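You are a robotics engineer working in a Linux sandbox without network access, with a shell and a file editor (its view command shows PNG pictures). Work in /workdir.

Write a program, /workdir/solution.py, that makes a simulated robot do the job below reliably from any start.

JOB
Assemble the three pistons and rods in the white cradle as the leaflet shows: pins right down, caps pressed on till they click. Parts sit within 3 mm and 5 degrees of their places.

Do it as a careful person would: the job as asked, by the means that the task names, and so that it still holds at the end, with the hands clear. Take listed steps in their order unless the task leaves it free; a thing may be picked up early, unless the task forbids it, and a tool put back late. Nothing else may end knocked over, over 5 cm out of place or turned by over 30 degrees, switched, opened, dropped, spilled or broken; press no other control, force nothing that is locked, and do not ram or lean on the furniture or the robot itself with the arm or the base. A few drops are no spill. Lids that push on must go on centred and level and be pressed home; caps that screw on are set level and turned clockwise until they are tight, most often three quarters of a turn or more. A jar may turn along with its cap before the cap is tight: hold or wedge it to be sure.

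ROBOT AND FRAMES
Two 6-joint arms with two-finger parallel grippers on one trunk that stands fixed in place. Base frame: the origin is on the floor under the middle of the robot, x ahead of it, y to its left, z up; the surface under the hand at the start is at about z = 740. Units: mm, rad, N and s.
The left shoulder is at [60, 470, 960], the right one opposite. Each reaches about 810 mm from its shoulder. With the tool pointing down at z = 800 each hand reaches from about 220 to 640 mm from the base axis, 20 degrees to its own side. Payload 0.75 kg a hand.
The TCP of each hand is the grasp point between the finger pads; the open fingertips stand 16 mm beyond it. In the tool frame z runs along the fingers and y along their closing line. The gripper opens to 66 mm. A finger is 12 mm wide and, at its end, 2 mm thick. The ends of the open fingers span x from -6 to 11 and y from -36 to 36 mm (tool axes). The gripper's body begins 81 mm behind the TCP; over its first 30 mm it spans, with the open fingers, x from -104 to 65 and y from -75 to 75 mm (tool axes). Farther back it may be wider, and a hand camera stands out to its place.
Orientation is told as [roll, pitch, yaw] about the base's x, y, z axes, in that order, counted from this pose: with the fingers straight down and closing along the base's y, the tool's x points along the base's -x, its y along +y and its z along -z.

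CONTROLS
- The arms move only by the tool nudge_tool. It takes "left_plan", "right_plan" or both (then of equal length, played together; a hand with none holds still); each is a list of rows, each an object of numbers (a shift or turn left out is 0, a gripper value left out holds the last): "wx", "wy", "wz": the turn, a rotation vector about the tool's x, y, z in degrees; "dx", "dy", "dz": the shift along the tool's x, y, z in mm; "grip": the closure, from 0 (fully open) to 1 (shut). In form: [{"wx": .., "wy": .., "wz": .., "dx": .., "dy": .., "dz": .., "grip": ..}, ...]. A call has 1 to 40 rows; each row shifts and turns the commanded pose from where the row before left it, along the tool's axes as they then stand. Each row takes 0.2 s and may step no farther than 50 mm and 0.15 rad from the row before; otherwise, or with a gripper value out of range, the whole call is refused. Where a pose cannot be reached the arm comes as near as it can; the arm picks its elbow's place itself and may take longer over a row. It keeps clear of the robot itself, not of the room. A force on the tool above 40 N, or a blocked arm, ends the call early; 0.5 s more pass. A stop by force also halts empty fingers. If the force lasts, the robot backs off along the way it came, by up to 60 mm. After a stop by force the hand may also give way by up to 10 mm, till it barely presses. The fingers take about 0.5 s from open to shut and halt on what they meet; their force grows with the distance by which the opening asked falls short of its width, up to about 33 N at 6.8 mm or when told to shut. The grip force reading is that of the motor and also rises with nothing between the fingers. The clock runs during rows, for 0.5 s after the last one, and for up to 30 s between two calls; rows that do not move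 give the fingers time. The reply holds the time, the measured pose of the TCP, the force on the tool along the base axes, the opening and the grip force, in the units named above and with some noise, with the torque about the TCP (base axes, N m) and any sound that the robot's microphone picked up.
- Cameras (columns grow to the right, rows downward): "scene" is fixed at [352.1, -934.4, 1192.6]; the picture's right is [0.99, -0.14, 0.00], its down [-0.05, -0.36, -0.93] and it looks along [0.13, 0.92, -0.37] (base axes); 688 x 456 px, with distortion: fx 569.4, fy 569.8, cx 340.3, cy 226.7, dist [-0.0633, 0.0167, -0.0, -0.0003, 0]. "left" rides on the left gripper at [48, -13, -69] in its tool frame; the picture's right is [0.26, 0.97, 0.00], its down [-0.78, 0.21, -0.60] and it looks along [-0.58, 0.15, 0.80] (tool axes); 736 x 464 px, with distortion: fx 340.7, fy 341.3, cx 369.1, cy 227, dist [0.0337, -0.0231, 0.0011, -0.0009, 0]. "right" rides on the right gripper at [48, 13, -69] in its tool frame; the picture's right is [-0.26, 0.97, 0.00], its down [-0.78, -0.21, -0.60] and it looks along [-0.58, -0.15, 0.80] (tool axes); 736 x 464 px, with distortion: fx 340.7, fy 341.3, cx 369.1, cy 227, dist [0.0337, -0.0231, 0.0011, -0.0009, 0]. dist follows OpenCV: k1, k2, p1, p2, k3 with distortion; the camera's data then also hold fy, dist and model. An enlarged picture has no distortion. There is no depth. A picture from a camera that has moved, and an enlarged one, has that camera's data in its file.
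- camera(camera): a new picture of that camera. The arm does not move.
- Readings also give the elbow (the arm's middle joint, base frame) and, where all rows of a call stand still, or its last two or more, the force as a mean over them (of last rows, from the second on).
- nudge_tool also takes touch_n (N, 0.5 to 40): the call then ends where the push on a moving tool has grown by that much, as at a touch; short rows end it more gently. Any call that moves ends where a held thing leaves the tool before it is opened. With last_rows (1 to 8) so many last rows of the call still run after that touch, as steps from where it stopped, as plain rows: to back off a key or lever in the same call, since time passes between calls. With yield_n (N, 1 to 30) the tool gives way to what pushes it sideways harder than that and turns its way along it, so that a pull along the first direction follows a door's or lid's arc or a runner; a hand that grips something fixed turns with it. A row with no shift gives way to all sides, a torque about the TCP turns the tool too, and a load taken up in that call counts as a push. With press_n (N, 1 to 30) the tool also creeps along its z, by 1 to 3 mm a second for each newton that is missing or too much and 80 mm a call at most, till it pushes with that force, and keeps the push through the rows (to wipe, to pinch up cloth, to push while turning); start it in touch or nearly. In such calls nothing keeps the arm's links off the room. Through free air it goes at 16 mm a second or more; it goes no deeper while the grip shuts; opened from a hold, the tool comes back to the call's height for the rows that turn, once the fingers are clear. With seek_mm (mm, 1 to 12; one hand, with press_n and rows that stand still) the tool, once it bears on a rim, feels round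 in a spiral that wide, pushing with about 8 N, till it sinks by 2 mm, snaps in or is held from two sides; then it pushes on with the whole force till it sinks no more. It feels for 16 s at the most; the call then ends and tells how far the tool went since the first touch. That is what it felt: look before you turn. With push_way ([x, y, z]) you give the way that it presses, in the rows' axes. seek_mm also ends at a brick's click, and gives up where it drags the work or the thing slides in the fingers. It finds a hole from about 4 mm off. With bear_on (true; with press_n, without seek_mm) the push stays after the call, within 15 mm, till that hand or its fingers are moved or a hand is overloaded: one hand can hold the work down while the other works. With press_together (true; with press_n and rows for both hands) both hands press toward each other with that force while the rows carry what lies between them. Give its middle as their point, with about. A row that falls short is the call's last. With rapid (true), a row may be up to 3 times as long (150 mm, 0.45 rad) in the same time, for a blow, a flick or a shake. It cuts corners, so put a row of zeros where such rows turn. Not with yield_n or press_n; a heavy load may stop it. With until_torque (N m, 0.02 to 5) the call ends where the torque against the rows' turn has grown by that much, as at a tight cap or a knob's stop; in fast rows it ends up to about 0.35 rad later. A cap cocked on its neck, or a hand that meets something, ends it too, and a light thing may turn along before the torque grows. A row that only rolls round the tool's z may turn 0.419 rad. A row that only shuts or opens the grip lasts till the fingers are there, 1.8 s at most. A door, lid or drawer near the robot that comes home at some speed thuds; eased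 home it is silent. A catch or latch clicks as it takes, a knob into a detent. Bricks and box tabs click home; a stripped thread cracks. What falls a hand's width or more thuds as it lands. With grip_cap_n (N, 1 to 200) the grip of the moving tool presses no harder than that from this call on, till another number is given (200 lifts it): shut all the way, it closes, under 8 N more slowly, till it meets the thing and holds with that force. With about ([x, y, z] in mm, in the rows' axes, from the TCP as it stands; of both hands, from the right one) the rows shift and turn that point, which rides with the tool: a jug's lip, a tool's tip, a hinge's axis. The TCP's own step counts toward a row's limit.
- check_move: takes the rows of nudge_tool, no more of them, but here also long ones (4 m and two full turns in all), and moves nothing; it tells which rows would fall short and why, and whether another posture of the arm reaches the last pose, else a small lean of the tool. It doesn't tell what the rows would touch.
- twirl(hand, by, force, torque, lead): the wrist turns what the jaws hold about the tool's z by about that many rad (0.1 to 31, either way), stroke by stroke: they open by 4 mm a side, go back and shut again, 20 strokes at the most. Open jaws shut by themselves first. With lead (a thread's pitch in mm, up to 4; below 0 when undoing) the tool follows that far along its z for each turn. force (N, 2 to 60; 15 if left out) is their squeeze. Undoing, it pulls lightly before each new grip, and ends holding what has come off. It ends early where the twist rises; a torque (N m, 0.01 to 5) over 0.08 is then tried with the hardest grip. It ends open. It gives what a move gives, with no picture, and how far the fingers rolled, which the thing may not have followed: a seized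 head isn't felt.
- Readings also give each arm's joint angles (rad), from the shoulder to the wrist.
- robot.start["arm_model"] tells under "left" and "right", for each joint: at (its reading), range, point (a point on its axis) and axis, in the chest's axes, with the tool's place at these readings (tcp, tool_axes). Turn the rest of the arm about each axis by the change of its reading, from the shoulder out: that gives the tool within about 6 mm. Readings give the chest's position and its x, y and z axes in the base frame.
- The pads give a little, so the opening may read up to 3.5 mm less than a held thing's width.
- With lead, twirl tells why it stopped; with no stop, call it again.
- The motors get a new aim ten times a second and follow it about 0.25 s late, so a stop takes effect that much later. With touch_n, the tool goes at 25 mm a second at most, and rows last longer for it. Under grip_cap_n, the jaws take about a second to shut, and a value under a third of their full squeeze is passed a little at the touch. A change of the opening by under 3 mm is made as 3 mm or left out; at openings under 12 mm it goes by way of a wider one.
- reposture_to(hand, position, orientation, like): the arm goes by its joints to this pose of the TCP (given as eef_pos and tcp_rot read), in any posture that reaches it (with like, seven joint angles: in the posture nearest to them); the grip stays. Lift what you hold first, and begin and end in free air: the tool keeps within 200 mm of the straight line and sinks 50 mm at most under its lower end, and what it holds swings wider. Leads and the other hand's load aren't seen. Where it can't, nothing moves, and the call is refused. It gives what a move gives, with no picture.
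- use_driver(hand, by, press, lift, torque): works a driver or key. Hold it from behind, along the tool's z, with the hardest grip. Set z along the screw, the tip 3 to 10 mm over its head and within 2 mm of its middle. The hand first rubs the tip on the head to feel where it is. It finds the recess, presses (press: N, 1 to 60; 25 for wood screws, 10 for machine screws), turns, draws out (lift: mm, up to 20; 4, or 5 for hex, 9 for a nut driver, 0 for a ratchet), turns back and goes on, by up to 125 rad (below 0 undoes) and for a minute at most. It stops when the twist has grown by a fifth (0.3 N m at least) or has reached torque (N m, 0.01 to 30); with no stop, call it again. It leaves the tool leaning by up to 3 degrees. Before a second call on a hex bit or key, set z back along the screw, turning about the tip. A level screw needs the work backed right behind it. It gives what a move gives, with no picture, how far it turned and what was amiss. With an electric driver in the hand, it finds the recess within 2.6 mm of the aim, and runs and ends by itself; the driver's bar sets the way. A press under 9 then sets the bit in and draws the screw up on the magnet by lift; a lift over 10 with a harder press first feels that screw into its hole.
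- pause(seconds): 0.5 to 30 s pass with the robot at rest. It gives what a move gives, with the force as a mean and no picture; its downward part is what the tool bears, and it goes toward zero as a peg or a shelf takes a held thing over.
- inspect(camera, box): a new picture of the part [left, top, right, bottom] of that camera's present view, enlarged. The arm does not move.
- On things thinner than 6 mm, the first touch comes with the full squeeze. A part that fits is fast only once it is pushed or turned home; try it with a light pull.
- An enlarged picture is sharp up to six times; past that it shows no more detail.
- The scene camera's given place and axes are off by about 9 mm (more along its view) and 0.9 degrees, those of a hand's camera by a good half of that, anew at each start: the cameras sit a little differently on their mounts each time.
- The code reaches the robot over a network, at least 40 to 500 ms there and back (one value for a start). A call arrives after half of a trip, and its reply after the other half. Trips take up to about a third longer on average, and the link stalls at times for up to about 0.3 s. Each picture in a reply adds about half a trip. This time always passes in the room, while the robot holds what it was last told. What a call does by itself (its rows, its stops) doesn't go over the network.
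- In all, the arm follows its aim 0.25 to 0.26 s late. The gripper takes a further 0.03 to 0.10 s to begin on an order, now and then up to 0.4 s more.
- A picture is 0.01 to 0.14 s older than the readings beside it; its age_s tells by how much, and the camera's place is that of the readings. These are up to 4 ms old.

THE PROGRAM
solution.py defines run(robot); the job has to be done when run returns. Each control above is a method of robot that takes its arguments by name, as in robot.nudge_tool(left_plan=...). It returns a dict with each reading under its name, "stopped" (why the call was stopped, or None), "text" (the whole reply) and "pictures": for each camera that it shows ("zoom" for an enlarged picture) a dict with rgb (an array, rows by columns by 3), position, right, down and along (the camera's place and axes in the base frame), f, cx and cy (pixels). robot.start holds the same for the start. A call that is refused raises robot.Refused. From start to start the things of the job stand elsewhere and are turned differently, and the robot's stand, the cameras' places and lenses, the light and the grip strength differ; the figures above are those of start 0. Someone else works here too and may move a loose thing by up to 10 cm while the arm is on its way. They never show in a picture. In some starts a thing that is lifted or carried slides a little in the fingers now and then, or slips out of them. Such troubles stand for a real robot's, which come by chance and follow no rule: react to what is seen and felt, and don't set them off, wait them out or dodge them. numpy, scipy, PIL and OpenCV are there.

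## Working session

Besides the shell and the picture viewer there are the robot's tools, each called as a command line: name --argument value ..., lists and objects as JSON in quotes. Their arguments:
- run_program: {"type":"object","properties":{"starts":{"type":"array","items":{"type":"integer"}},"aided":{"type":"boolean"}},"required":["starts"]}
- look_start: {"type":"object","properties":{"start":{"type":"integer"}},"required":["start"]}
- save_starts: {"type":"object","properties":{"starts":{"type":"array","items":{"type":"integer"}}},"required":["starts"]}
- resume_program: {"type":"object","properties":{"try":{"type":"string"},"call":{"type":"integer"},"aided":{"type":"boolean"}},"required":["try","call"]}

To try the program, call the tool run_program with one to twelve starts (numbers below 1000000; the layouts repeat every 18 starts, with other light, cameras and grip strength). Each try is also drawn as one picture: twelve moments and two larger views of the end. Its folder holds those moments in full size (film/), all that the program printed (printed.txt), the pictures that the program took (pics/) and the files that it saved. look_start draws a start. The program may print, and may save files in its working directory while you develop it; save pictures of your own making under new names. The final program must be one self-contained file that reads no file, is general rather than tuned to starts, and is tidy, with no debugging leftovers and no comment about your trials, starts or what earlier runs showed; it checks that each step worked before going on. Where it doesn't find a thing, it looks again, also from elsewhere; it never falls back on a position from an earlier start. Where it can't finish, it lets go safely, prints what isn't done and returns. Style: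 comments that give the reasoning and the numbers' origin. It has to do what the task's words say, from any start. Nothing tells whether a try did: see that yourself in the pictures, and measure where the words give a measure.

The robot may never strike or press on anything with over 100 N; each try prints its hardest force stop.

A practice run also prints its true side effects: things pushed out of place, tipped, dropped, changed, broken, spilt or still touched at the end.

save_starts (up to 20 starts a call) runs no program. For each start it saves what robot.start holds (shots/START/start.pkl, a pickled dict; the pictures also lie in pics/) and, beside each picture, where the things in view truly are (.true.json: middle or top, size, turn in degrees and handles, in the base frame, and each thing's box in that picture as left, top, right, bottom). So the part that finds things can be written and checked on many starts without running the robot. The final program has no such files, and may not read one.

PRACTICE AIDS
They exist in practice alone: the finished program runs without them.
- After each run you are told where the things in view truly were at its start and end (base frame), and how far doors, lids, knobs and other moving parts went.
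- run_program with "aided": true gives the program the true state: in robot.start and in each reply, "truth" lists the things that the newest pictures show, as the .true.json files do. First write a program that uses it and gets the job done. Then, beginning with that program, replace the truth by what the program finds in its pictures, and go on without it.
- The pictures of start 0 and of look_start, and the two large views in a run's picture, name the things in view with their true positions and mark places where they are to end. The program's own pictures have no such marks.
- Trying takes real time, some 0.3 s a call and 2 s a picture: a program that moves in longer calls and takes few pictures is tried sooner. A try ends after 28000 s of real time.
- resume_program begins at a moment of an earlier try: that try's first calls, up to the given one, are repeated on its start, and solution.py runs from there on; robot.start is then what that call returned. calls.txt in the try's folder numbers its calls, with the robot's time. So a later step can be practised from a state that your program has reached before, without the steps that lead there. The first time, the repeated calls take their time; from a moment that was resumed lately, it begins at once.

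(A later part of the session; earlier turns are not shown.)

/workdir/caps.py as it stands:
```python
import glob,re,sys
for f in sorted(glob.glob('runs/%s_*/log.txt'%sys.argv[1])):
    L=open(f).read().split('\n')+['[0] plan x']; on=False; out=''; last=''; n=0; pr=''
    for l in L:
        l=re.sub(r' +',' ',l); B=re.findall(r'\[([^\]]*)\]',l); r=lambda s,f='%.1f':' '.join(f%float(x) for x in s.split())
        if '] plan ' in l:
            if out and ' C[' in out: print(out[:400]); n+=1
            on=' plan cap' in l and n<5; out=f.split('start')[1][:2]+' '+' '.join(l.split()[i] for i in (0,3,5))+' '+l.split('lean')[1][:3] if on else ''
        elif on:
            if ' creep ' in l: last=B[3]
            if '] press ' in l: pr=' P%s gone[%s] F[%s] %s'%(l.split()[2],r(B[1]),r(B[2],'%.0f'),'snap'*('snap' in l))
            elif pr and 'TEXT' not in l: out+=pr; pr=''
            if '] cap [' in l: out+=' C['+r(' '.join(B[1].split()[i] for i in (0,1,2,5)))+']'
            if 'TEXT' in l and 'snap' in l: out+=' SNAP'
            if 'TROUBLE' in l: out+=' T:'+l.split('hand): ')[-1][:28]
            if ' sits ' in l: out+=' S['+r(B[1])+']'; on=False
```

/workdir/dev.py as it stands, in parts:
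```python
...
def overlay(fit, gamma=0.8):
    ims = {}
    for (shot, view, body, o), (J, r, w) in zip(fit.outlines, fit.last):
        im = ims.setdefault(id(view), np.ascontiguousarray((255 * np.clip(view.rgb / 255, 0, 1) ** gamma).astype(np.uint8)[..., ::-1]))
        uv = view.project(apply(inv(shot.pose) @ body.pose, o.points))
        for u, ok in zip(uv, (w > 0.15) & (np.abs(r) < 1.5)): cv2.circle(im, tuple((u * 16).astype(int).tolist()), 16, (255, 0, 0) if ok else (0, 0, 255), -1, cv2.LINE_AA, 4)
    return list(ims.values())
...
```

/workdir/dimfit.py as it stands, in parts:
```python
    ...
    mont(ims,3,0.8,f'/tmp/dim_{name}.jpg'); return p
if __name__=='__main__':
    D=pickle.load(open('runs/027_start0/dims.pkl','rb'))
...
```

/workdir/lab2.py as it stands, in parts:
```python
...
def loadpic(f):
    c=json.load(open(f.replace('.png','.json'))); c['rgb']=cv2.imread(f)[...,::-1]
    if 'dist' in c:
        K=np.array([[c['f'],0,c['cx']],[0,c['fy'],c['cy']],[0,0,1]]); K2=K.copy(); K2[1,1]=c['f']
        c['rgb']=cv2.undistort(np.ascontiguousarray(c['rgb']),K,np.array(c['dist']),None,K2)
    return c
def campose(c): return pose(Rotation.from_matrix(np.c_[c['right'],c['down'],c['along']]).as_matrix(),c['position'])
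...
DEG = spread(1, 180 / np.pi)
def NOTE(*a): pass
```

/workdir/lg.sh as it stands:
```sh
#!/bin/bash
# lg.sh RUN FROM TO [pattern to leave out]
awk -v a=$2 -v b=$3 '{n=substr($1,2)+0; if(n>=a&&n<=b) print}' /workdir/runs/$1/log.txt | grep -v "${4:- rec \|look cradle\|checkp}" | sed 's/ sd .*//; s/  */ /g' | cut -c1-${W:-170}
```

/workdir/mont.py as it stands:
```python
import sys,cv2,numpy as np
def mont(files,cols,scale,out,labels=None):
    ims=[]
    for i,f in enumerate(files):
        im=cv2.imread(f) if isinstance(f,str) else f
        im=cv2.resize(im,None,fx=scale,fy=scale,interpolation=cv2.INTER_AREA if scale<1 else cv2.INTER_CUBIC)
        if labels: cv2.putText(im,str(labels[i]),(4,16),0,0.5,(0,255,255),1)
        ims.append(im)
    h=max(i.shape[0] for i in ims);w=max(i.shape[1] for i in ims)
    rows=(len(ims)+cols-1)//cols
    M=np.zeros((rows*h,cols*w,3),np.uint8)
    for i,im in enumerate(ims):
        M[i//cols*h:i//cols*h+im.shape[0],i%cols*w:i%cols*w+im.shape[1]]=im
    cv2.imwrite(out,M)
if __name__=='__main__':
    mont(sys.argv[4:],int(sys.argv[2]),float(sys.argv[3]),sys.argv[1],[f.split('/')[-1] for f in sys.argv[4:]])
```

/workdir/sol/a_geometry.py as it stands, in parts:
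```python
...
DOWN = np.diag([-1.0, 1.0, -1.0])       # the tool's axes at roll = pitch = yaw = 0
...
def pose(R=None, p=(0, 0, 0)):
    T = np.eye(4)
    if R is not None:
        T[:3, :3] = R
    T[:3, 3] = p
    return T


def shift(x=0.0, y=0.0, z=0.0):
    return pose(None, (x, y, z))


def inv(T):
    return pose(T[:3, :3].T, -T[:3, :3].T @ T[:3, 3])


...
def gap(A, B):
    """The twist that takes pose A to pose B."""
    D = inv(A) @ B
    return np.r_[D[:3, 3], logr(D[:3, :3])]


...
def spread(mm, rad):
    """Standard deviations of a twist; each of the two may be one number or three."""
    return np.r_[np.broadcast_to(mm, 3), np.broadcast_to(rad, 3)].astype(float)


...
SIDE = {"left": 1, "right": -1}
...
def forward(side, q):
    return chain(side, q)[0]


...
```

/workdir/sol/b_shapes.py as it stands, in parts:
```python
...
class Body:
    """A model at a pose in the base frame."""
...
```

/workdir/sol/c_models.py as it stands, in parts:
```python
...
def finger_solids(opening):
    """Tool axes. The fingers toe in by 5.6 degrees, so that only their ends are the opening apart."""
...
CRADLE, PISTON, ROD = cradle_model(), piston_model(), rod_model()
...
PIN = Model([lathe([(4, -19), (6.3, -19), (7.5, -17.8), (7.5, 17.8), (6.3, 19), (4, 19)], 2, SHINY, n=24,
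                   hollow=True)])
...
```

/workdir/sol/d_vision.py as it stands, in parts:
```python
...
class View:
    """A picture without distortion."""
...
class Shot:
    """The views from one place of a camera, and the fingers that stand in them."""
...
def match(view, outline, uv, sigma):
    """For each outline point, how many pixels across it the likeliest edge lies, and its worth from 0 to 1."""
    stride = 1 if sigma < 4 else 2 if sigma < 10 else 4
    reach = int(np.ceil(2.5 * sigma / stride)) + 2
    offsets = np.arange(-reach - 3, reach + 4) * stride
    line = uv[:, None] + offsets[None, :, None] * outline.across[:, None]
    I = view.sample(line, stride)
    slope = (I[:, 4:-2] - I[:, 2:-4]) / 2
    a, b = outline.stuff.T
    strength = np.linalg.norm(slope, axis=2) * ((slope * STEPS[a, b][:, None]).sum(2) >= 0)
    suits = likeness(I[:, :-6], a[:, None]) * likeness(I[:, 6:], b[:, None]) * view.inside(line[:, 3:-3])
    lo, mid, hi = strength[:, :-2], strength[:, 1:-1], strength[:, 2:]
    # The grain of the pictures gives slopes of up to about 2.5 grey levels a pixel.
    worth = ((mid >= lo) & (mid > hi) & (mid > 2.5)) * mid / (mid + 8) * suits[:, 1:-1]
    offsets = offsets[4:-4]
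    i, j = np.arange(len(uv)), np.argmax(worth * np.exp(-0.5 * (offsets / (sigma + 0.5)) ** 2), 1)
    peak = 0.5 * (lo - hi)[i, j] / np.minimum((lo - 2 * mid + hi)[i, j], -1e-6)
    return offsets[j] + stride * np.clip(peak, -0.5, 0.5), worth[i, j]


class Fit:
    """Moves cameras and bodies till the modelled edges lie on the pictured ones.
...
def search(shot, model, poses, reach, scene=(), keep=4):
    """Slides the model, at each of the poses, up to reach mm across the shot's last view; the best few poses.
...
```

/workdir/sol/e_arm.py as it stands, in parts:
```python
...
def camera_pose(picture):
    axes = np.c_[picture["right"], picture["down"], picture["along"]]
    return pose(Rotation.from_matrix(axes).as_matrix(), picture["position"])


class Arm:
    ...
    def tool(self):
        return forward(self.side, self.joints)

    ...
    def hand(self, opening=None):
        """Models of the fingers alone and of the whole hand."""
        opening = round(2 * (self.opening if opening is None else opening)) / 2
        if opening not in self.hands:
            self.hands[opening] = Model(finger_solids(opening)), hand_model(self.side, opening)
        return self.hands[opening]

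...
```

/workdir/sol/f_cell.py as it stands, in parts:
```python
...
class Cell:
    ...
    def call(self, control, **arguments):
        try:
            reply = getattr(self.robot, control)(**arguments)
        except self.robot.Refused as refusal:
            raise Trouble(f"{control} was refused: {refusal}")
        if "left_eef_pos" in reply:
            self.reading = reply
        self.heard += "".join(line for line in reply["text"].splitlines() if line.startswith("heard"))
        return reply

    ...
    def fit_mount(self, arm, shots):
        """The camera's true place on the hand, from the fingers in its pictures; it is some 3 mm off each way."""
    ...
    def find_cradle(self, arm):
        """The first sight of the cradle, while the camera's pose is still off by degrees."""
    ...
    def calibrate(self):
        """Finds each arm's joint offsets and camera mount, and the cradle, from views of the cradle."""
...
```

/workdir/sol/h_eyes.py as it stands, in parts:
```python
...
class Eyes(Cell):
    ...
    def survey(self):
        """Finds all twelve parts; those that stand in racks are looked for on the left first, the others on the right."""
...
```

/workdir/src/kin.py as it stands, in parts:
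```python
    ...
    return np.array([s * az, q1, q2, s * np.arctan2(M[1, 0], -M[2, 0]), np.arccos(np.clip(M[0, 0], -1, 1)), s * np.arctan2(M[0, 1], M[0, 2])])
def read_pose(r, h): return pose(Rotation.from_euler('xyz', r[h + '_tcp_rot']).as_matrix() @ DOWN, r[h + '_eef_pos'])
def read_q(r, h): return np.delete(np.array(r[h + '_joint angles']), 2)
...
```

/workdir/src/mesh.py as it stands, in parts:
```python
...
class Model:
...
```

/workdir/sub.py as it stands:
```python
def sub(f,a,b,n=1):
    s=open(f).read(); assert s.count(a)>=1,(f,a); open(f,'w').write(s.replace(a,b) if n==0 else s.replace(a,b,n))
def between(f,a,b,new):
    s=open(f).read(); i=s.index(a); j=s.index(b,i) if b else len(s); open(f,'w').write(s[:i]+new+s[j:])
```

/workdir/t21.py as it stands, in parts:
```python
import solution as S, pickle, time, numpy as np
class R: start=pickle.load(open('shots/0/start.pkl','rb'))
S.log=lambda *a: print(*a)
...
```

```bash
cd /workdir && sed -i "s/l=re.sub(r' +',' ',l); B/l=re.sub(r'[ ,]+',' ',l); B/" caps.py && python3 caps.py 035
```

```text
11 [687] 1 left  35 C[-23.0 -0.2 0.2 -0.7] C[-1.2 -0.8 0.2 -1.0] SNAP P14 gone[3.8 -0.4 4.7] F[-15 -0 -3] snap C[2.2 -0.6 4.5 -0.7] S[0.2 0.0 -0.1 -0.1 -0.1 0.0]
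11 [739] -1 right  5  C[-21.6 0.2 -0.1 0.4] T:the force on the tool passed S[-5.5 1.4 -0.7 -1.0 0.5 -0.5]
11 [781] -1 right  20 C[-1.3 1.8 -0.6 -0.4] P26 gone[1.2 0.2 1.3] F[-24 4 -4]  C[-1.2 2.1 -0.1 -0.1] S[-2.0 0.3 -0.2 0.0 -0.2 -0.1]
11 [817] -1 right  20 C[-1.0 1.4 -0.8 -0.9] P26 gone[2.6 2.0 3.7] F[-30 -3 -2]  C[0.7 2.8 2.7 -0.4] S[-2.7 -0.5 -1.3 0.1 3.5 -2.3]
11 [868] -1 right 160 C[-1.8 1.3 -0.4 -1.0] SNAP P22 gone[0.3 0.0 0.9] F[-28 -3 -3] snap C[-2.0 1.0 0.1 -1.2] S[-0.3 -0.0 -0.0 -0.0 0.1 -1.0]
21 [579] 1 left 150 C[-22.3 -1.4 2.9 -0.4] T:the force on the tool passed S[-21.2 -0.3 -0.2 -0.4 0.7 -0.7]
21 [624] 1 left  25 SNAP C[-1.9 -0.8 -1.3 -1.0] C[-2.2 -0.3 -1.3 -0.9] S[-0.3 0.0 -0.1 -0.1 -0.1 -0.5]
21 [652] -1 right  5  C[-22.3 0.4 -0.2 0.5] C[-2.2 1.1 -1.4 0.1] P22 gone[2.0 -1.0 5.0] F[-34 -9 1]  T:the force on the tool passed S[-2.5 0.5 -0.4 -0.4 0.5 0.9]
21 [708] -1 right  20 C[-0.1 0.6 -0.5 0.8] P24 gone[3.4 0.3 5.0] F[-27 -2 1]  T:the force on the tool passed S[1.4 1.4 -0.6 -0.3 0.1 -0.5]
21 [737] -1 right  20 C[2.0 1.3 -1.1 -0.4] SNAP P16 gone[2.0 -0.2 2.3] F[-23 -7 -4] snap C[3.4 2.3 1.1 -0.5] S[1.2 -0.3 -0.1 -0.0 0.1 -0.8]
22 [566] 1 left 150 C[-22.6 -2.1 2.7 -1.9] C[-16.3 -2.5 -1.9 -2.3] T:[615] TROUBLE the cap did no S[-21.3 -1.4 -0.1 0.0 0.4 -2.5]
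22 [620] 1 left  25 C[-2.5 -1.7 0.3 -4.1] P22 gone[2.1 3.2 4.9] F[-34 11 -1]  T:the arm was blocked (hand on S[-2.9 -1.3 -0.4 -1.2 -0.9 -1.4]
22 [659] 1 left 165 C[-1.0 -1.1 0.4 -0.2] SNAP P14 gone[3.8 -0.6 9.3] F[-21 2 -1] snap C[1.6 -2.5 8.1 0.2] S[-0.2 -0.0 0.0 -0.0 0.1 0.5]
22 [690] -1 right  10 C[-21.2 0.6 0.3 0.8] C[-1.4 0.6 0.2 0.6] P24 gone[2.7 0.9 4.0] F[-18 4 1]  T:the force on the tool passed S[-0.6 0.1 -0.4 -0.5 0.2 -1.4]
22 [746] -1 right  15 C[0.0 -0.0 -0.8 -2.1] P26 gone[5.1 7.4 11.4] F[-32 -4 0]  C[4.2 7.2 10.6 -1.3] S[-2.3 9.0 1.0 2.9 0.1 -9.2]
23 [614] 1 left 155 C[-22.0 -0.8 0.6 -0.3] C[-1.2 -0.6 0.1 -0.6] SNAP P18 gone[2.5 1.5 3.2] F[-20 3 -2] snap C[1.0 -0.4 3.0 -0.7] S[-0.2 -0.1 -0.0 0.0 0.0 -0.7]
23 [662] -1 right  0  C[-23.1 0.5 -0.3 -0.0] C[-1.0 0.5 -0.4 0.1] P24 gone[3.0 -0.5 6.6] F[-32 -5 0]  T:the force on the tool passed S[-1.2 0.2 5.6 -0.7 -1.0 1.2]
23 [717] -1 right  15 C[0.7 -0.3 -0.1 -2.8] P26 gone[3.1 1.4 6.4] F[-29 1 1]  C[2.4 2.2 6.1 -2.6] S[-1.9 -0.6 -0.5 -0.7 0.2 -1.7]
23 [745] -1 right  15 C[-1.2 0.7 -0.5 -1.1] P26 gone[2.8 0.6 5.7] F[-29 -0 1]  C[0.4 3.6 4.7 -0.9] S[-1.5 -0.1 -0.1 -0.1 -0.0 -0.3]
23 [776] -1 right  15 C[-1.4 0.3 -0.5 0.0] SNAP P18 gone[2.6 -1.0 3.5] F[-22 -3 -2] snap C[0.9 0.2 2.9 0.1] S[-0.2 -0.2 -0.1 -0.1 -0.0 -0.5]
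27 [689] 1 left 150 C[-22.9 -0.5 0.0 -0.4] C[-0.7 -0.2 -0.2 -0.9] SNAP P16 gone[3.9 -1.6 3.8] F[-15 -6 -3] snap C[2.5 -3.3 3.8 -0.1] S[-0.4 -0.1 0.0 0.0 0.3 -0.0]
27 [738] -1 right  15 C[-22.8 0.3 0.5 0.1] C[-1.1 -0.0 -0.2 0.3] SNAP P12 gone[4.1 0.1 6.0] F[-22 -9 -2] snap C[2.6 0.7 6.0 0.2] S[0.0 -0.1 -0.1 -0.1 -0.0 0.2]
27 [822] 0 right 150 C[-22.4 0.5 0.4 0.1] C[-0.8 0.2 0.0 0.1] SNAP P12 gone[3.4 1.3 5.9] F[-22 -11 0] snap C[2.1 1.9 7.3 -0.4] S[-0.4 0.0 -0.0 -0.1 0.3 -0.1]
33 [650] 1 left 155 C[-21.6 -0.1 0.1 -0.3] C[-1.2 -0.8 -0.2 -0.9] SNAP P14 gone[2.1 0.6 0.8] F[-12 -4 -4] snap C[0.7 0.0 0.5 -1.1] S[-0.2 0.0 0.0 0.0 0.1 -0.7]
33 [708] -1 right  10 C[-22.5 -0.2 0.6 0.1] C[-1.4 0.6 0.0 0.6] SNAP P14 gone[1.8 -1.0 0.1] F[-16 -2 -4] snap C[0.0 -0.7 -0.0 0.8] S[-0.4 -0.1 -0.1 -0.0 0.1 -0.2]
33 [758] 0 right 165 C[-22.4 0.2 -0.0 0.4] C[-1.3 0.7 0.3 0.5] P22 gone[3.3 1.9 8.8] F[-31 -8 2]  T:the force on the tool passed S[-0.4 0.1 7.8 0.8 -3.6 1.4]Traceback (most recent call last):
  File "/workdir/caps.py", line 16, in <module>
    if ' sits ' in l: out+=' S['+r(B[1])+']'; on=False
                                   ~^^^
IndexError: list index out of range
```

```bash
cd /workdir && W=135 ./lg.sh 035_start21 598 620 | grep -v "look rod"; echo; W=135 ./lg.sh 035_start11 768 777
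```

```text
[599] creep [ 1.85 0.75 -2.24] [ 3.42 2.12 -4.84] [-0.94 0.36 0.44] [ -8.03 -3.62 -27.21 3.14 -4.02 -5.18]
[600] creep [ 1.42 1.31 -2.41] [ 1.78 0.89 -2.96] [-1.16 0.44 -0.09] [ -8.09 -3.33 -25.69 1.96 -5.57 -5.22]
[601] creep [ 1.45 0.76 -2.57] [-1.5 -0.22 -2.93] [-2.99 0.09 -2.63] [ -7.52 -1.25 -22.38 5.06 -4.84 -9.07]
[602] creep [-0. -0. -2.05] [-1.56 -0.3 -2.93] [-3.05 0. -4.67] [ -7.61 2.03 -21.09 2.67 -9.22 -3.7 ]
[603] creep [-0. -0. -2.05] [-1.85 -0.75 -2.73] [-3.34 -0.45 -6.53] [ -7.58 5.12 -21.52 5.41 -10.79 -2.11]
[603] lowered [ 1.79 0.95 -2.31 0.26 0.52 0.21]
[605] look cap share 0.64 shown 631 [489.9 55.6 777.3] [179.9 -0.2 2.9] moved [-0.59 0.59 -0.36 -0.04 -0.08 0.54]
[605] look cap share 0.75 shown 639 [490.2 56. 779.6] [-179.5 -1. 3.5] moved [-0.23 0.18 -2.66 0.61 0.76 0. ]
[605] look cap share 0.75 shown 635 [490.2 56. 779.6] [-179.6 -0.9 3.4] moved [-0.25 0.19 -2.62 0.51 0.59 0.04]
[605] look cap share 0.74 shown 610 [490.7 56.3 780.3] [-177.4 -5.3 3.7] moved [ 0.26 -0.04 -3.38 2.65 5.03 -0.31]
[605] look cap share 0.73 shown 632 [490.1 55.7 779.2] [178.3 -0. 2.9] moved [-0.34 0.47 -2.22 -1.65 -0.27 0.56]
[605] look cap share 0.75 shown 628 [490.2 56.1 779.6] [-179. -1. 3.5] moved [-0.24 0.13 -2.71 1.05 0.76 -0.07]
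[605] look cap share 0.72 shown 642 [490.2 55.8 779.3] [178.7 -0.9 3.1] moved [-0.23 0.43 -2.34 -1.26 0.6 0.39]
[606] creep [2.04 3.44 0. ] [ 0.81 2.83 -0.67] [-0.28 0.98 -0.67] [-10. 6.46 -23.35 10.69 -9.67 -12.49]
[607] creep [ 0.57 1.98 -0. ] [-0.15 1.64 -0.39] [-0.68 1.77 -0.39] [-10.52 4.45 -19.15 5.38 -11.8 -7.11]
[608] creep [-0. 1.15 -0. ] [-0.23 1.57 -0.39] [-0.75 2.85 -0.39] [-12.57 3.78 -17.78 5.22 -13.45 -8.37]
[609] creep [-0. 1.1 -0. ] [-0.37 1.43 -0.39] [-0.9 3.81 -0.39] [-14.36 2.95 -16.1 4.92 -15.09 -9.25]
[610] creep [-0. 1. -0.] [-0.44 1.36 -0.4 ] [-0.97 4.74 -0.4 ] [-16.12 2.35 -14.89 4.78 -16.53 -10.32]
[611] creep [-0. 0.95 -0. ] [-0.83 1.01 -0.33] [-1.36 5.34 -0.33] [-17.39 2.24 -16.27 9.24 -13.44 -15.44]
[612] creep [-0. 0.7 -0. ] [-0.92 0.96 -0.33] [-1.45 5.99 -0.33] [-18.12 1.59 -14.12 5.87 -15.32 -11.16]
[613] creep [-0. 0.67 -0. ] [-1.15 0.75 -0.23] [-1.68 6.46 -0.23] [-18.94 0.64 -12.65 5.83 -16.04 -9.91]
[614] creep [-0. 0.53 -0. ] [-1.18 0.78 -0.25] [-1.71 7.01 -0.25] [-19.72 1.01 -13.4 5.98 -15.08 -9.18]
[614] cap [-22.3 -1.41 2.89 0.38 -0.89 -0.43]
[615] creep [2.46 3.16 0. ] [12.99 16.81 0.1 ] [1.72 2.33 0.1 ] [-23.56 4.96 -20.05 3.08 -16.18 -11.22]
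[616] creep [2.4 3.2 0. ] [12.72 16.69 0.47] [3.83 5.42 0.47] [-30.26 5.96 -21.44 0.11 -26.69 -14.45]
[617] creep [2.28 3.29 0. ] [12.56 16.59 0.59] [5.96 8.61 0.59] [-35.28 10.65 -28.76 -5.07 -29.1 -15.71]
[618] creep [2.23 3.33 0. ] [12.54 16.8 0.94] [ 8.17 12.14 0.94] [-41.96 13.57 -33.92 -7.67 -35.36 -20.07]
[619] TEXT ['stopped in row 1 (left hand): the force on the tool passed its limit at 40 N (the readings are from after the stop); the c
[620] TROUBLE the left arm was stopped: stopped in row 1 (left hand): the force on the tool passed its limit at 40 N (the readings are 

[768] creep [ 3.18 -2.43 0. ] [14.08 -9.6 -0.03] [ 0.13 1.07 -0.03] [-13.61 -10.26 -23.82 8.32 6.26 -0.58]
[769] creep [ 3.74 -1.69 -0. ] [10.19 -8.44 -0.03] [-0.02 0.53 -0.03] [-14.76 -10.69 -22.74 9.21 5.04 -0.9 ]
[770] creep [ 2.87 -2.84 -0. ] [ 6.98 -6.19 -0.05] [-0.37 -0.06 -0.05] [-15.46 -11.2 -21.5 8.52 4.76 -2.11]
[771] creep [ 2.76 -2.97 -0. ] [ 3.67 -4.24 0.03] [-0.9 -1.07 0.03] [-17.2 -13.31 -17.48 8.66 2.72 -3.58]
[772] creep [ 2.49 -3.33 0. ] [ 3.3 -4.12 0.09] [ 1.21 -4.28 0.09] [-21.7 -9.53 -24.61 5.82 -0.67 -6.88]
[773] creep [ 2.41 -3.44 0. ] [ 3.11 -4. 0.15] [ 3.43 -7.6 0.15] [-26.24 -7.39 -28.44 2.68 -8.06 -10.9 ]
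[774] creep [ 2.39 -3.45 0. ] [ 3.08 -4.01 0.11] [ 5.79 -11.06 0.11] [-30.97 -4.09 -34.27 -0.38 -14.52 -14.28]
[775] creep [ 2.38 -3.47 0. ] [ 2.79 -3.8 0.05] [ 7.88 -14.33 0.05] [-35.02 -5.43 -30.85 -4.37 -28.76 -18.12]
[776] TEXT ['stopped in row 1 (right hand): the force on the tool passed its limit at 40 N (the readings are from after the stop); the 
[777] TROUBLE the right arm was stopped: stopped in row 1 (right hand): the force on the tool passed its limit at 40 N (the readings ar
```

```bash
cd /workdir && W=150 ./lg.sh 035_start30 60 93 " rec \|creep\|cradle"; echo; W=150 ./lg.sh 035_start31 66 170 " rec \|creep\|cradle" | awk '!/look/ || ++c[$1]<=2'
```

```text
[66] checkpoint survey
[66] sits piston 0 [-22.92 210.95 0.05 -0.03 -0.32 0.12]
[66] plan piston 0 0.16 left x 41 z -3 lean 24 roll 0 spun [-157.2 0. 47.3] [ 0. -14.7 0. ]
[68] look piston share 0.81 shown 1029 [578.8 222.1 779.2] [-0.1 -0.5 4.3] moved [ 2.38 0.17 -0.35 -0.02 -0.22 0.03]
[72] at grasp [ 0.36 0.82 -0.8 ] [-0. 0.82 -0.91 0.04 -0.17 -0.23]
[73] shut 57.3 [ 0.31 0.86 -0.64 0.1 -0.17 -0.12]
[75] look piston share 0.76 shown 851 [580.5 221.3 816.2] [ 0.3 -0.6 4.7] moved [ 0.16 0.12 1.09 0.44 -0.17 -0. ]
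[75] hold [30.2 -0. 9.1] [179.5 -23.8 0.2]
[78] look piston share 0.79 shown 1709 [457.8 -1.5 817. ] [ -1.2 -15.1 4. ] moved [-0.04 -0.22 -0.27 -1.03 -0.36 -0.2 ]
[78] hold [30.1 -0.5 8.7] [-179.7 -23.5 0. ]
[85] lowered [ 1.96 -2.37 1.32 -0.94 -0.36 -0.11]
[89] look piston share 0.80 shown 2055 [456.9 -0.9 788.5] [ -0.1 -15.3 3.7] moved [-0.73 -2.38 -0.4 -0.26 -0.61 -0.51]
[89] sits piston 0 [-158.48 -3.13 8.53 -0.47 -15.33 -0.63]
[92] TROUBLE no hand can take the piston where it lies
[92] sits piston 0 [-160.56 -4.71 7.86 -0.22 -14.62 -0.52]

[81] checkpoint survey
[81] sits piston 0 [-28.96 219.61 1.3 0.08 -0.06 0.49]
[81] plan piston 0 0.38 left x 41 z -1 lean 32 roll 0 spun [-157.2 0. 47.3] [ -0. -14.7 0. ]
[83] look piston share 0.40 shown 1014 [589.6 193.1 777.9] [ 0.1 -0. 0.9] moved [-0.78 4.05 -1. 0.03 0.06 -0.25]
[83] look piston share 0.78 shown 964 [587. 194.8 770.9] [4.5 0.1 1.3] moved [-3.35 5.82 -7.98 4.4 0.19 0.07]
[83] TROUBLE the piston needs another grasp
[83] sits piston 0 [-32.36 225.42 -6.68 4.48 0.14 0.56]
[83] plan piston 0 0.38 left x 52 z 0 lean 28 roll 0 spun [-157.2 -0. 47.3] [ 0. -14.7 -0. ]
[85] look piston share 0.79 shown 922 [586.8 195.7 767.8] [ 5.2 -1.3 1.6] moved [-0.1 0.68 -3.09 0.7 -1.36 0.41]
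[89] at grasp [-0.75 -0.12 -1. ] [ 1.13 -0.18 -0.49 -0.05 0.03 -0.32]
[90] shut 56.8 [ 2.13 2.16 -0.95 -0.34 0.21 -0.24]
[92] look piston share 0.64 shown 847 [587.2 194.1 805.5] [ 2.8 -1.3 3.8] moved [-1. 0.68 2.16 -1.68 0.45 2.02]
[92] look piston share 0.77 shown 840 [587.3 193.8 806.1] [-2.5 -1.3 3.8] moved [-0.92 0.44 2.76 -6.95 0.37 2.07]
[92] hold [43.5 -3.4 11.3] [-172.1 -28. -5.8]
[92] TROUBLE the piston sits too badly in the fingers
[100] lowered [-0.59 -0.24 -0.5 -0.68 -0.13 -0.17]
[103] look piston share 0.44 shown 1056 [363.8 -35.2 762.2] [-1.8 -9.6 0.9] moved [-2.41 -1.61 4.52 -1.11 5.26 0.44]
[103] look piston share 0.65 shown 1034 [366.1 -35.9 749.5] [ 2.3 -15.2 1.7] moved [-3.47 -2.15 -8.38 3.18 -0.34 1.11]
[108] sits piston 0 [-252.47 -15.44 -18.16 0.44 -14.74 0.78]
[108] plan piston 0 0.38 right x 34 z -6 lean 36 roll 0 [-157.2 -0. 47.3] [ 0. -14.7 -0. ]
[110] look piston share 0.75 shown 1150 [369.3 -47.4 758.4] [ 0. -14.2 1.2] moved [-0.77 1.41 -0.79 -0.41 0.58 -0.29]
[114] at grasp [-0.06 0.89 -0.32] [-0.4 -0.93 -0.14 -0.09 0.46 0.19]
[115] shut 57.3 [-0.88 -0.44 0.12 -0.11 0.29 0.1 ]
[117] look piston share 0.87 shown 909 [372.2 -47.6 794.9] [ 0.7 -15. 1.4] moved [ 0.75 0.07 -0.96 0.06 -1.32 0.46]
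[117] hold [28.6 -0.3 10.2] [-179.9 34.7 179.6]
[120] look piston share 0.81 shown 1849 [466.3 -33.3 809.5] [ 0.3 -14.5 0.6] moved [ 0.07 -0.06 0.2 0.11 -0.08 0.03]
[120] hold [28.6 -0.3 10.1] [-179.8 34.6 179.6]
[127] lowered [1.77 1.76 0.44 0.07 0.14 0.08]
[132] look piston share 0.82 shown 2275 [464.6 -30.4 787.8] [ -0.1 -14.8 0.4] moved [ 0.41 1.74 0.55 -0.22 -0.11 -0.29]
[132] sits piston 0 [-157.53 1.69 10.47 -0.14 -14.83 -0.28]
[132] plan piston 0 0.57 right x 15 z 2 lean 41 roll-15 spun [ 0.6 -0. 45.7] [0. 0. 0.]
[135] look piston share 0.86 shown 2297 [465.2 -30.4 787.9] [ -0.2 -15.1 0.5] moved [ 0.47 -0.08 -0.34 -0.03 -0.26 0.07]
[139] at grasp [-0.08 -0.42 -0.93] [ 0.83 -0.62 -0.38 0.07 -0.4 0.14]
[140] shut 57.0 [ 0.96 -1.03 0.18 0.18 -0.35 0.11]
[142] look piston share 0.88 shown 1072 [468.8 -28.3 825.9] [ 1.7 -14.7 -0.1] moved [ 0.72 0.05 -0.42 0.67 0.19 -0.53]
[142] hold [ 1.9 -3. 12.1] [-161.6 -38.7 -11.1]
[145] look piston share 0.84 shown 2181 [622.7 -32.1 806.1] [-0.5 1.1 0.6] moved [0.25 0.95 1.31 0.08 0.61 0.03]
[145] hold [ 2. -2.8 11.6] [-161.4 -39.5 -11.3]
[149] over [ 1.13 -0.07 19.64 0.43 -0.6 0.3 ]
[155] down -1 [ 0.08 -1.16 0.18 0.43 0.12 0.87]
[159] look piston share 0.82 shown 2194 [622.3 -32. 777.3] [-0.3 0.6 2. ] moved [ 0.12 -1.13 -0.31 -0.26 0.47 1.34]
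[159] sits piston 0 [ 0.12 -1.13 -0.31 -0.26 0.47 1.34]
[159] checkpoint piston0
[159] sits piston 1 [-29.39 216.09 0.47 -0.07 -0. 0.13]
[159] plan piston 1 0.51 left x 41 z -2 lean 28 roll 0 spun [-157.2 -0. 47.3] [ 0. -14.7 -0. ]
[164] look piston share 0.23 shown 1020 [585.9 275. 778.5] [-0. 0.1 -0.5] moved [-2.98 -0.25 -0.05 0.03 -0.01 -1.36]
[164] look piston share 0.83 shown 993 [582.5 284.6 771.5] [-0.1 0.5 1.2] moved [-6.14 9.43 -7.1 -0.04 0.38 0.33]
[164] TROUBLE the piston needs another grasp
[164] sits piston 1 [-35.55 225.5 -6.65 -0.11 0.38 0.45]
[164] plan piston 1 0.4 left x 52 z -2 lean 16 roll -7 spun [-253.8 -0. 19.3] [ 0. -14.7 -0. ]
[166] look piston share 0.78 shown 937 [580.8 286. 771.5] [ 0.8 -0.4 0.8] moved [-1.66 1.41 0.07 0.88 -0.88 -0.4 ]
```

```bash
cd /workdir && ls runs/035_start31/pics | head -8; cat runs/035_start31/pics/$(ls runs/035_start31/pics | grep zoom.json | head -1) | tr -d ' \n' | cut -c1-500; echo; cat > t31.py <<'E'
from lab2 import *
for f in sorted(glob.glob('runs/03[45]_*/ck_*survey.pkl')):
    S=pickle.load(open(f,'rb'))
    print(f[5:17],S['cradle'][:3,3].round(1),*[' | %s %s'%((a['offset']*1000).round().astype(int),a['mount'][:3,3].round(1)) for a in S['arms']],len(S['parts']))
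E
python3 t31.py
```

```text
000_left.json
000_left.png
000_right.json
000_right.png
000_scene.json
000_scene.png
006_zoom.json
006_zoom.png
{"position":[348.2,16.3,1015.7],"right":[-0.0574,0.9982,-0.0175],"down":[0.742,0.0545,0.6683],"along":[0.6681,0.0253,-0.7437],"f":335.8,"cx":367.7,"cy":226.2,"age_s":0.098}

034_start1/c [612.9 -44.1 740.2]  | [ -2   1  -4  32 -25  -1] [ 47.9 -11.3 -70.4]  | [  8   9  -8 -46  15 -34] [ 46.3  15.9 -73.3] 12
034_start11/ [620.7 -39.7 739.8]  | [-10   2  -2   6   6  17] [ 48.1 -12.9 -63.5]  | [-13  -2  -3  54 -10  20] [ 57.5  16.3 -69.4] 12
034_start2/c [604.7 -40.1 739.6]  | [-3  1  4 21 14 10] [ 49.5 -14.1 -67.6]  | [ 12   3   4 -45  20  22] [ 46.4  16.7 -66.2] 12
034_start6/c [610.3  18.  740.7]  | [-27   1   1  45  34  27] [ 48.8 -10.9 -61.4]  | [ -9  -1   1  46 -11  33] [ 40.6  10.1 -59.1] 12
035_start11/ [620.4 -39.9 739.9]  | [-10   2  -2   6   6  18] [ 48.2 -12.9 -63.5]  | [-14  -3  -1  54 -10  20] [ 57.5  16.3 -69.4] 12
035_start20/ [604.5 -40.1 739.4]  | [-3  0  6 20 13 10] [ 41.7  -7.  -61.6]  | [ 13   1   6 -46  20  34] [ 50.7  12.9 -69.5] 11
035_start21/ [605.1 -24.  740. ]  | [  1  -1   2  34 -39 117] [ 43.3  -9.9 -65.7]  | [  0   3   4 -37  10  10] [ 49.   12.7 -62.1] 12
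035_start22/ [616.9 -12.  740.9]  | [-22   1  -5  45  47 -99] [ 45.5 -17.1 -67.4]  | [ 30  10 -12 -65   1  15] [ 46.6  14.3 -64.2] 12
035_start23/ [597.2 -30.2 741.8]  | [ -9  -1  -6  39  42 -84] [ 51.5 -11.5 -62.7]  | [ -3   0   1   1  42 -34] [ 43.8  16.9 -70.9] 12
035_start25/ [603.2  -9.6 742.4]  | [-18  -6   0  78 -14 -45] [ 43.7  -9.9 -62.9]  | [-32  -4  -8  63  41 -11] [ 51.1   9.8 -58.1] 12
035_start27/ [600.3  12.  739.8]  | [ 25   8  -8 -57   3 -30] [ 52.3 -10.8 -71.8]  | [  5   1   8 -20   6 -36] [ 49.8  11.2 -74.9] 12
035_start28/ [607.6  17.6 741.5]  | [-34  -5   0  78  41 -63] [ 48.3  -6.4 -65.5]  | [-14  -7   8  57  -7 -21] [ 50.   11.2 -66.8] 12
035_start30/ [614.1  13.  741.7]  | [-15 -14  13  62 -32 -14] [ 52.9 -14.6 -72.8]  | [-35  -5   1  71  25  -5] [ 56.2  12.8 -63.3] 12
035_start31/ [621.5 -30.2 739.8]  | [ -6  -2  -2 -12  24  -4] [ 51.  -15.6 -68.9]  | [ -5   9 -10 -17  -4 -50] [ 53.6  14.  -72.5] 12
035_start33/ [600.8 -15.4 740.1]  | [  7   7  -7 -29   3   4] [ 51.6 -12.7 -68.8]  | [ 10   4  -9 -10  -4 -22] [ 49.7  14.6 -71.6] 12
035_start35/ [605.9 -45.7 740.8]  | [-19   3 -11  71 -14 -16] [ 51.5 -13.1 -72.4]  | [-12  -4   6  12  -8 -57] [ 52.   13.3 -73.8] 12
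```

```bash
cd /workdir && cat > recal.py <<'E'
from lab2 import *
class FakeArm(Arm):
    def __init__(s,cell,name,run):
        s.cell,s.name,s.side=cell,name,SIDE[name]; s.offset=np.zeros(6); s.hands={}; s.load=None
        st=pickle.load(open('shots/0/start.pkl','rb'))
        T=pose(Rotation.from_euler('xyz',st[name+'_tcp_rot']).as_matrix()@DOWN,st[name+'_eef_pos'])
        s.mount=s.mount0=inv(T)@camera_pose(st['pictures'][name])
    opening=66
    def read_pose(s): return s.T
    def shoot(s,*a):
        c=loadpic(s.cell.pics.pop(0)); s.T=campose(c)@inv(s.mount0)
        sh=Shot(s.tool@s.mount,[View(c)],(s.hand()[0],inv(s.mount))); s.cell.shots.append(sh); return sh
class FakeCell(Eyes):
    def __init__(s,run):
        s.cradle=s.leaflet=None; s.racks=[]; s.parts=[]; s.shots=[]
        s.pics=sorted(glob.glob(run+'/pics/*_zoom.png'),key=lambda f:int(f.split('/')[-1].split('_')[0])); s.arms=[FakeArm(s,n,run) for n in SIDE]
    def travel(s,*a): pass
    def face(s,*a): pass
def report(cell,sights,full=False):
    for arm in cell.arms:
        E=np.array([gap(cell.cradle.pose@s[2]@inv(arm.mount),forward(arm.side,s[1]+arm.offset))*DEG for s in sights if s[0] is arm])
        print(' ',arm.name,len(E),'off',(arm.offset*1000).round(),'mount',arm.mount[:3,3].round(1),'rms',np.sqrt((E**2).mean(0)))
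        if full: print(E)
if __name__=='__main__':
  for run in sys.argv[1:]:
    cell=FakeCell('runs/'+run); sights=cell.calibrate(); print(run,cell.cradle.pose[:3,3]); report(cell,sights,len(sys.argv)==2)
    pickle.dump(([(s[0].side,)+s[1:] for s in sights],[(a.offset,a.mount) for a in cell.arms],cell.cradle.pose),open('runs/'+run+'/sights.pkl','wb'))
E
time python3 recal.py 035_start31
```

```text
035_start31 [623.92 -34.05 739.72]
  left 5 off [ -4. -15.   8. -11.  19. -10.] mount [ 52.3 -15.3 -68.9] rms [2.1  3.   3.39 0.36 0.36 0.13]
[[ 0.54  4.92  5.33  0.5  -0.28 -0.14]
 [ 1.66 -0.63  1.16  0.08 -0.41 -0.02]
 [-0.4  -0.88 -2.99 -0.37 -0.39  0.23]
 [-0.41 -0.68  0.26 -0.03 -0.35  0.02]
 [ 4.33  4.36  4.32  0.51 -0.36 -0.07]]
  right 10 off [-11.  10.  -9. -18.  -4. -49.] mount [ 53.6  14.  -72.5] rms [0.37 0.44 0.3  0.1  0.07 0.03]
[[-0.11  0.41  0.05  0.17  0.05 -0.04]
 [ 0.11 -0.38 -0.03 -0.09  0.03 -0.  ]
 [ 0.1   0.03 -0.12  0.05 -0.07 -0.01]
 [ 0.62  0.11 -0.56  0.03  0.02  0.01]
 [ 0.23  0.39 -0.32  0.06  0.1  -0.01]
 [ 0.49 -0.01  0.34 -0.07 -0.06  0.05]
 [ 0.23 -0.95  0.05 -0.17 -0.13  0.01]
 [-0.24 -0.48 -0.27 -0.07  0.04 -0.01]
 [ 0.06  0.3  -0.49  0.09 -0.04  0.05]
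 [-0.72 -0.51 -0.18 -0.07  0.08 -0.06]]
real	0m2.190s
user	0m3.542s
sys	0m0.132s
```

```bash
cd /workdir && cat > t32.py <<'E'
import recal,lab2
from recal import *
F=lab2.Fit; ims=[]
class Fit2(F):
    def __init__(s,shots,loose,marks,scene,reach):
        b={k:k.pose for k in loose}; super().__init__(shots,loose,marks,scene,reach)
        if len(ims)<16: print(len(ims),['%.2f'%v for v in s.share.values()],[gap(b[k],k.pose)*DEG for k in loose]); ims.append('/tmp/c%02d.png'%len(ims)); cv2.imwrite(ims[-1],overlay(s)[0])
lab2.Fit=Fit2
FakeCell('runs/035_start31').calibrate()
E
python3 t32.py; python3 recal.py $(cd runs; ls -d 035_*) | grep -v "^035" | awk '{print $1,$2,$0}' | sed 's/ \(left\|right\) .*rms//' | paste - - | cut -c1-150
```

```text
0 ['0.73'] [array([  6.21,  -4.58, -13.77,  -1.14,  -0.38,  -1.15])]
1 ['0.73'] [array([  6.09,   2.15, -13.86,  -1.14,  -0.4 ,   1.13])]
2 ['0.73'] [array([  2.54, -11.28, -16.7 ,  -1.14,  -0.36,  -3.44])]
3 ['0.73'] [array([  5.95,   4.37, -13.86,  -1.15,  -0.42,   3.42])]
4 ['0.29'] [array([-2.53, -0.15, -1.02, -0.03,  0.01,  0.06])]
5 ['0.27'] [array([-2.36, -0.81, -0.85, -0.03,  0.02,  0.06])]
6 ['0.15'] [array([-0.18,  1.36, -1.4 ,  0.01,  0.01,  0.01])]
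7 ['0.12'] [array([ 0.38,  0.25, -1.08,  0.01,  0.01,  0.01])]
8 ['0.34'] [array([-0.09, -2.08,  0.34, -0.03,  0.03,  0.06])]
9 ['0.36'] [array([-0.37,  0.47, -2.36, -0.02,  0.03,  0.07])]
10 ['0.20'] [array([ 1.43, -0.36, -0.2 ,  0.03,  0.05,  0.05])]
11 ['0.26'] [array([ 1.36,  0.68, -3.47,  0.04,  0.06,  0.01])]
12 ['0.73'] [array([-0.03,  0.04, -0.03,  0.  ,  0.  ,  0.  ])]
13 ['0.84'] [array([ 7.23, -3.11,  0.18,  0.28,  0.15,  0.07])]
14 ['0.76'] [array([ 2.59, -2.08,  2.7 ,  0.75, -0.68, -1.17])]
15 ['0.12'] [array([-1.19, -1.85, -1.08,  0.34,  0.34, -1.05])]
left 10   [0.39 0.41 0.29 0.1  0.07 0.06]	right 10   [1.08 0.88 1.06 0.19 0.3  0.14]
left 10   [0.37 0.36 0.34 0.09 0.1  0.06]	right 10   [0.45 0.42 0.3  0.08 0.08 0.08]
left 10   [0.42 0.68 0.5  0.15 0.12 0.1 ]	right 10   [0.51 0.6  0.37 0.12 0.14 0.1 ]
left 10   [0.33 0.32 0.36 0.11 0.06 0.05]	right 10   [0.37 0.42 0.36 0.11 0.08 0.04]
left 10   [0.29 0.47 0.27 0.12 0.06 0.05]	right 10   [0.54 0.51 0.46 0.15 0.08 0.03]
left 10   [0.5  0.66 0.37 0.16 0.06 0.05]	right 10   [0.52 0.58 0.55 0.17 0.19 0.1 ]
left 10   [0.42 0.43 0.23 0.08 0.08 0.06]	right 10   [0.53 0.64 0.35 0.12 0.14 0.11]
left 10   [0.34 0.87 0.45 0.2  0.12 0.09]	right 9   [0.62 0.58 0.54 0.2  0.14 0.08]
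left 10   [0.45 0.62 0.43 0.15 0.08 0.07]	right 10   [0.44 0.43 0.51 0.14 0.11 0.07]
left 5   [2.1  3.   3.39 0.36 0.36 0.13]	right 10   [0.37 0.44 0.3  0.1  0.07 0.03]
left 10   [0.35 0.47 0.32 0.1  0.07 0.05]	right 10   [0.4  0.4  0.39 0.11 0.08 0.03]
left 10   [0.38 0.46 0.41 0.1  0.11 0.06]	right 10   [0.41 0.35 0.42 0.09 0.07 0.05]
```

```bash
cd /workdir && python3 mont.py /tmp/m.png 2 0.85 /tmp/c09.png /tmp/c14.png /tmp/c15.png /tmp/c13.png
```

```text
(no output)
```

View /tmp/m.png

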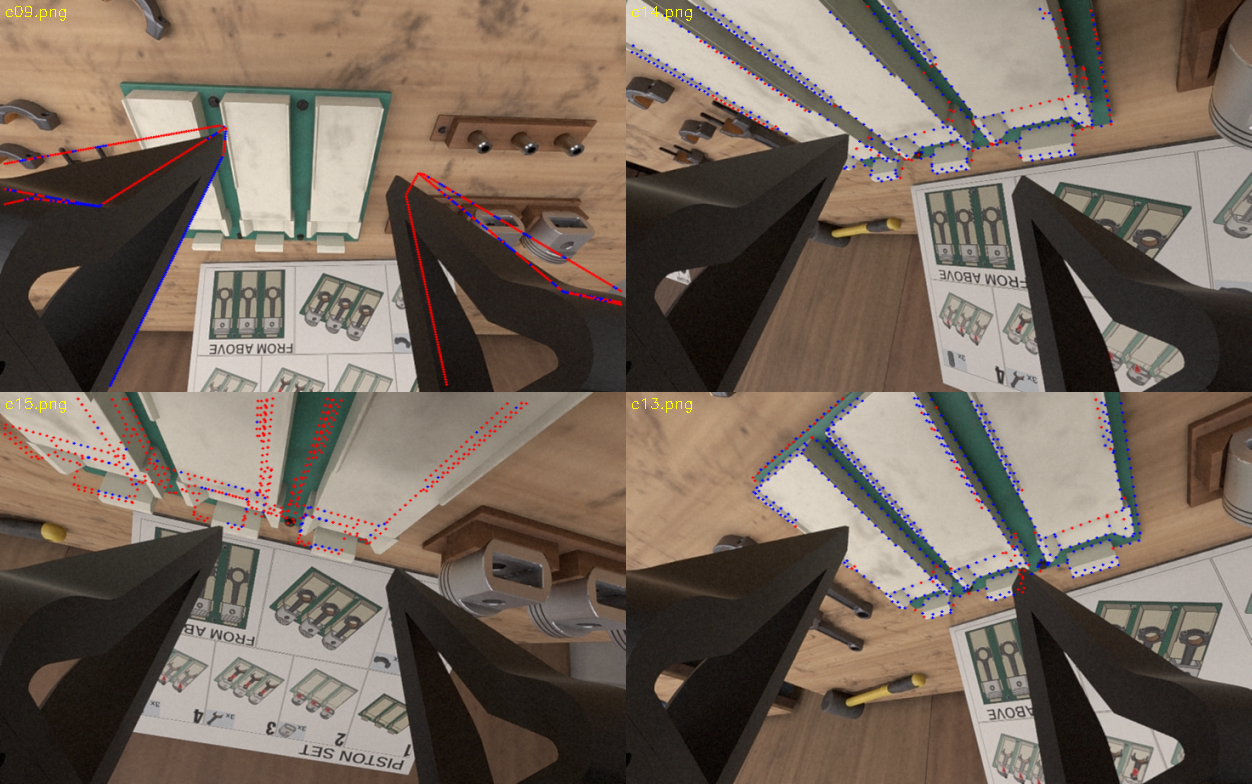

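```bash
cd /workdir && cat > ed2.py <<'E'
from sub import *
f='sol/f_cell.py'
between(f,'    def fit_mount(','    def find_cradle(','''    def fit_mount(self, arm, shots):
        """The camera's true place on the hand and its doubt, from the fingers in its pictures.

        It is off by about 5 mm and half a degree; the search goes to more than twice that.
        """
        fingers, views = Body(Model(finger_solids(arm.opening)[::2]), np.eye(4)), [s.views[0] for s in shots]
        camera, fits = Shot(arm.mount, views, (PIN, shift(z=-100))), []
        guesses = [shift(*by) for by in itertools.product(range(-12, 13, 4), repeat=3)]
        for T in search(camera, fingers.model, guesses, 2, keep=8) if len(shots) == 1 else [np.eye(4)]:
            camera.pose = inv(T) @ arm.mount
            fit = Fit([camera], {camera: spread(5, 0.006)}, [fingers], [fingers], 3.0)
            fits.append((fit.share[fingers], camera.pose, fit.doubt[camera]))
        share, arm.mount, doubt = max(fits, key=lambda f: f[0])
        NOTE('mount', share, arm.mount[:3, 3])
        return arm.mount, np.linalg.inv(doubt + np.diag(spread(0.2, 0.002) ** 2))

''')
between(f,'            share, arm.mount, doubt = self.fit_mount','            shot.pose = self.cradle','''            mounts[arm] = self.fit_mount(arm, [shot])
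''')
between(f,'                few = sum(','                if fit.share[self.cradle] > 0.45','''                shot.pose = self.cradle.pose @ inv(search(shot, CRADLE, [self.cradle.pose], 15)[0]) @ shot.pose
                fit = Fit([shot], {shot: spread(20, 0.05)}, [self.cradle], [self.cradle], 5.0)
''')
E
python3 ed2.py; sed -i 's/^def NOTE(\*a): pass/def NOTE(*a):\n    if a[0] in os.environ.get("SHOW","").split(): print(*a)/' lab2.py; time SHOW=mount python3 recal.py $(cd runs; ls -d 035_* 034_*[126]) | grep -v "^03" | awk '/^mount/{printf "%.2f %s %s %s %s ",$2,$3,$4,$5,$6; next}{print $1,$2,$0}' | sed 's/ \(left\|right\) [0-9]* off.*mount//;s/  */ /g' | paste - - | cut -c1-210
```

```text
0.81 [ 48.1 -11.38 -70.46] 0.75 [ 46.73 15.49 -73.76] left 10 [ 47.9 -11.3 -70.2] rms [0.32 0.39 0.29 0.08 0.07 0.05]	right 10 [ 46.2 16. -73.2] rms [0.66 0.53 0.36 0.14 0.1 0.05]
0.75 [ 48.41 -13.69 -63.3 0.73 [ 58.9 18.41 -73.06] left 10 [ 48.2 -13. -63.5] rms [0.33 0.34 0.27 0.09 0.09 0.05]	right 10 [ 58.7 18.4 -72.8] rms [0.42 0.37 0.51 0.1 0.09 0.02]
0.78 [ 49.74 -14.09 -67.58] 0.82 [ 46.69 16.64 -66.44] left 10 [ 49.5 -14.1 -67.5] rms [0.43 0.35 0.35 0.1 0.1 0.05]	right 10 [ 46.3 16.8 -66.1] rms [0.5 0.49 0.37 0.11 0.08 0.08]
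0.67 [ 48.66 -11.26 -61.7 0.87 [ 40.69 10.61 -59.37] left 10 [ 48.7 -11. -61.3] rms [0.61 0.5 0.46 0.16 0.1 0.04]	right 10 [ 40.6 10.1 -59.2] rms [0.52 0.45 0.45 0.14 0.11 0.05]
0.75 [ 48.4 -13.7 -63.28] 0.74 [ 58.9 18.41 -73.06] left 10 [ 48.3 -13. -63.5] rms [0.37 0.37 0.27 0.1 0.09 0.06]	right 10 [ 58.7 18.4 -72.9] rms [0.36 0.39 0.51 0.12 0.11 0.02]
0.86 [ 41.98 -6.82 -61.93] 0.79 [ 50.62 13.56 -70.79] left 10 [ 41.8 -6.9 -61.8] rms [0.36 0.33 0.34 0.09 0.09 0.05]	right 10 [ 50.4 13.7 -70.4] rms [0.37 0.53 0.33 0.11 0.08 0.08]
0.85 [ 43.65 -9.65 -65.95] 0.78 [ 49.22 12.46 -62.81] left 10 [ 43.4 -9.8 -65.9] rms [0.45 0.68 0.5 0.15 0.12 0.1 ]	right 10 [ 49. 12.9 -62.3] rms [0.5 0.59 0.37 0.12 0.13 0.1 ]
0.81 [ 45.44 -17.34 -67.58] 0.79 [ 46.75 14.4 -64.72] left 10 [ 45.5 -17.1 -67.5] rms [0.31 0.32 0.34 0.11 0.06 0.04]	right 10 [ 46.5 14.5 -64.2] rms [0.34 0.42 0.34 0.11 0.08 0.04]
0.62 [ 51.39 -12.39 -62.63] 0.69 [ 43.81 16.87 -71.42] left 10 [ 51.6 -11.5 -62.6] rms [0.27 0.46 0.26 0.12 0.05 0.05]	right 10 [ 43.8 16.8 -71. ] rms [0.46 0.53 0.45 0.16 0.08 0.03]
0.85 [ 43.82 -10.33 -63.27] 0.74 [ 50.83 10.72 -58.49] left 10 [ 43.8 -9.9 -63.1] rms [0.51 0.65 0.36 0.15 0.06 0.05]	right 10 [ 51. 9.8 -58.2] rms [0.51 0.57 0.55 0.16 0.2 0.11]
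0.73 [ 52.39 -11.34 -73.14] 0.70 [ 50.08 10.63 -75.45] left 10 [ 52.2 -11.5 -72.8] rms [0.38 0.43 0.2 0.08 0.06 0.07]	right 10 [ 49.7 11.1 -74.9] rms [0.45 0.59 0.35 0.11 0.14 0.1 ]
0.65 [ 47.19 -7.82 -63.38] 0.70 [ 49.97 11.88 -66.99] left 10 [ 47.7 -7.1 -63.8] rms [0.42 0.95 0.53 0.2 0.14 0.12]	right 10 [ 49.9 11.4 -66.8] rms [0.58 0.52 0.52 0.19 0.14 0.07]
0.60 [ 52.54 -15.32 -72.43] 0.75 [ 56.17 13.27 -63.74] left 10 [ 52.9 -14.6 -72.8] rms [0.46 0.71 0.39 0.16 0.11 0.08]	right 10 [ 56.3 12.8 -63.1] rms [0.45 0.43 0.51 0.14 0.11 0.08]
0.62 [ 58.39 -14.45 -74.82] 0.58 [ 52.92 13.06 -70.7 left 10 [ 59.7 -14.5 -76.5] rms [1.03 1.41 1.46 0.27 0.25 0.09]	right 10 [ 53.3 13.3 -70.9] rms [0.28 0.32 0.38 0.07 0.07 0.03]
0.60 [ 50.93 -12.88 -66.91] 0.68 [ 49.84 14.38 -71.93] left 10 [ 51.1 -13.2 -67.1] rms [0.47 0.4 0.44 0.09 0.11 0.05]	right 10 [ 49.6 14. -72. ] rms [0.38 0.36 0.36 0.11 0.09 0.03]
0.67 [ 50.52 -14.1 -70.22] 0.66 [ 52.42 13.82 -74.42] left 10 [ 50.9 -13.6 -70.5] rms [0.44 0.52 0.53 0.13 0.13 0.06]	right 10 [ 52.2 13.6 -74.3] rms [0.39 0.44 0.37 0.13 0.07 0.04]
real	0m48.450s
user	1m15.438s
sys	0m2.088s
```

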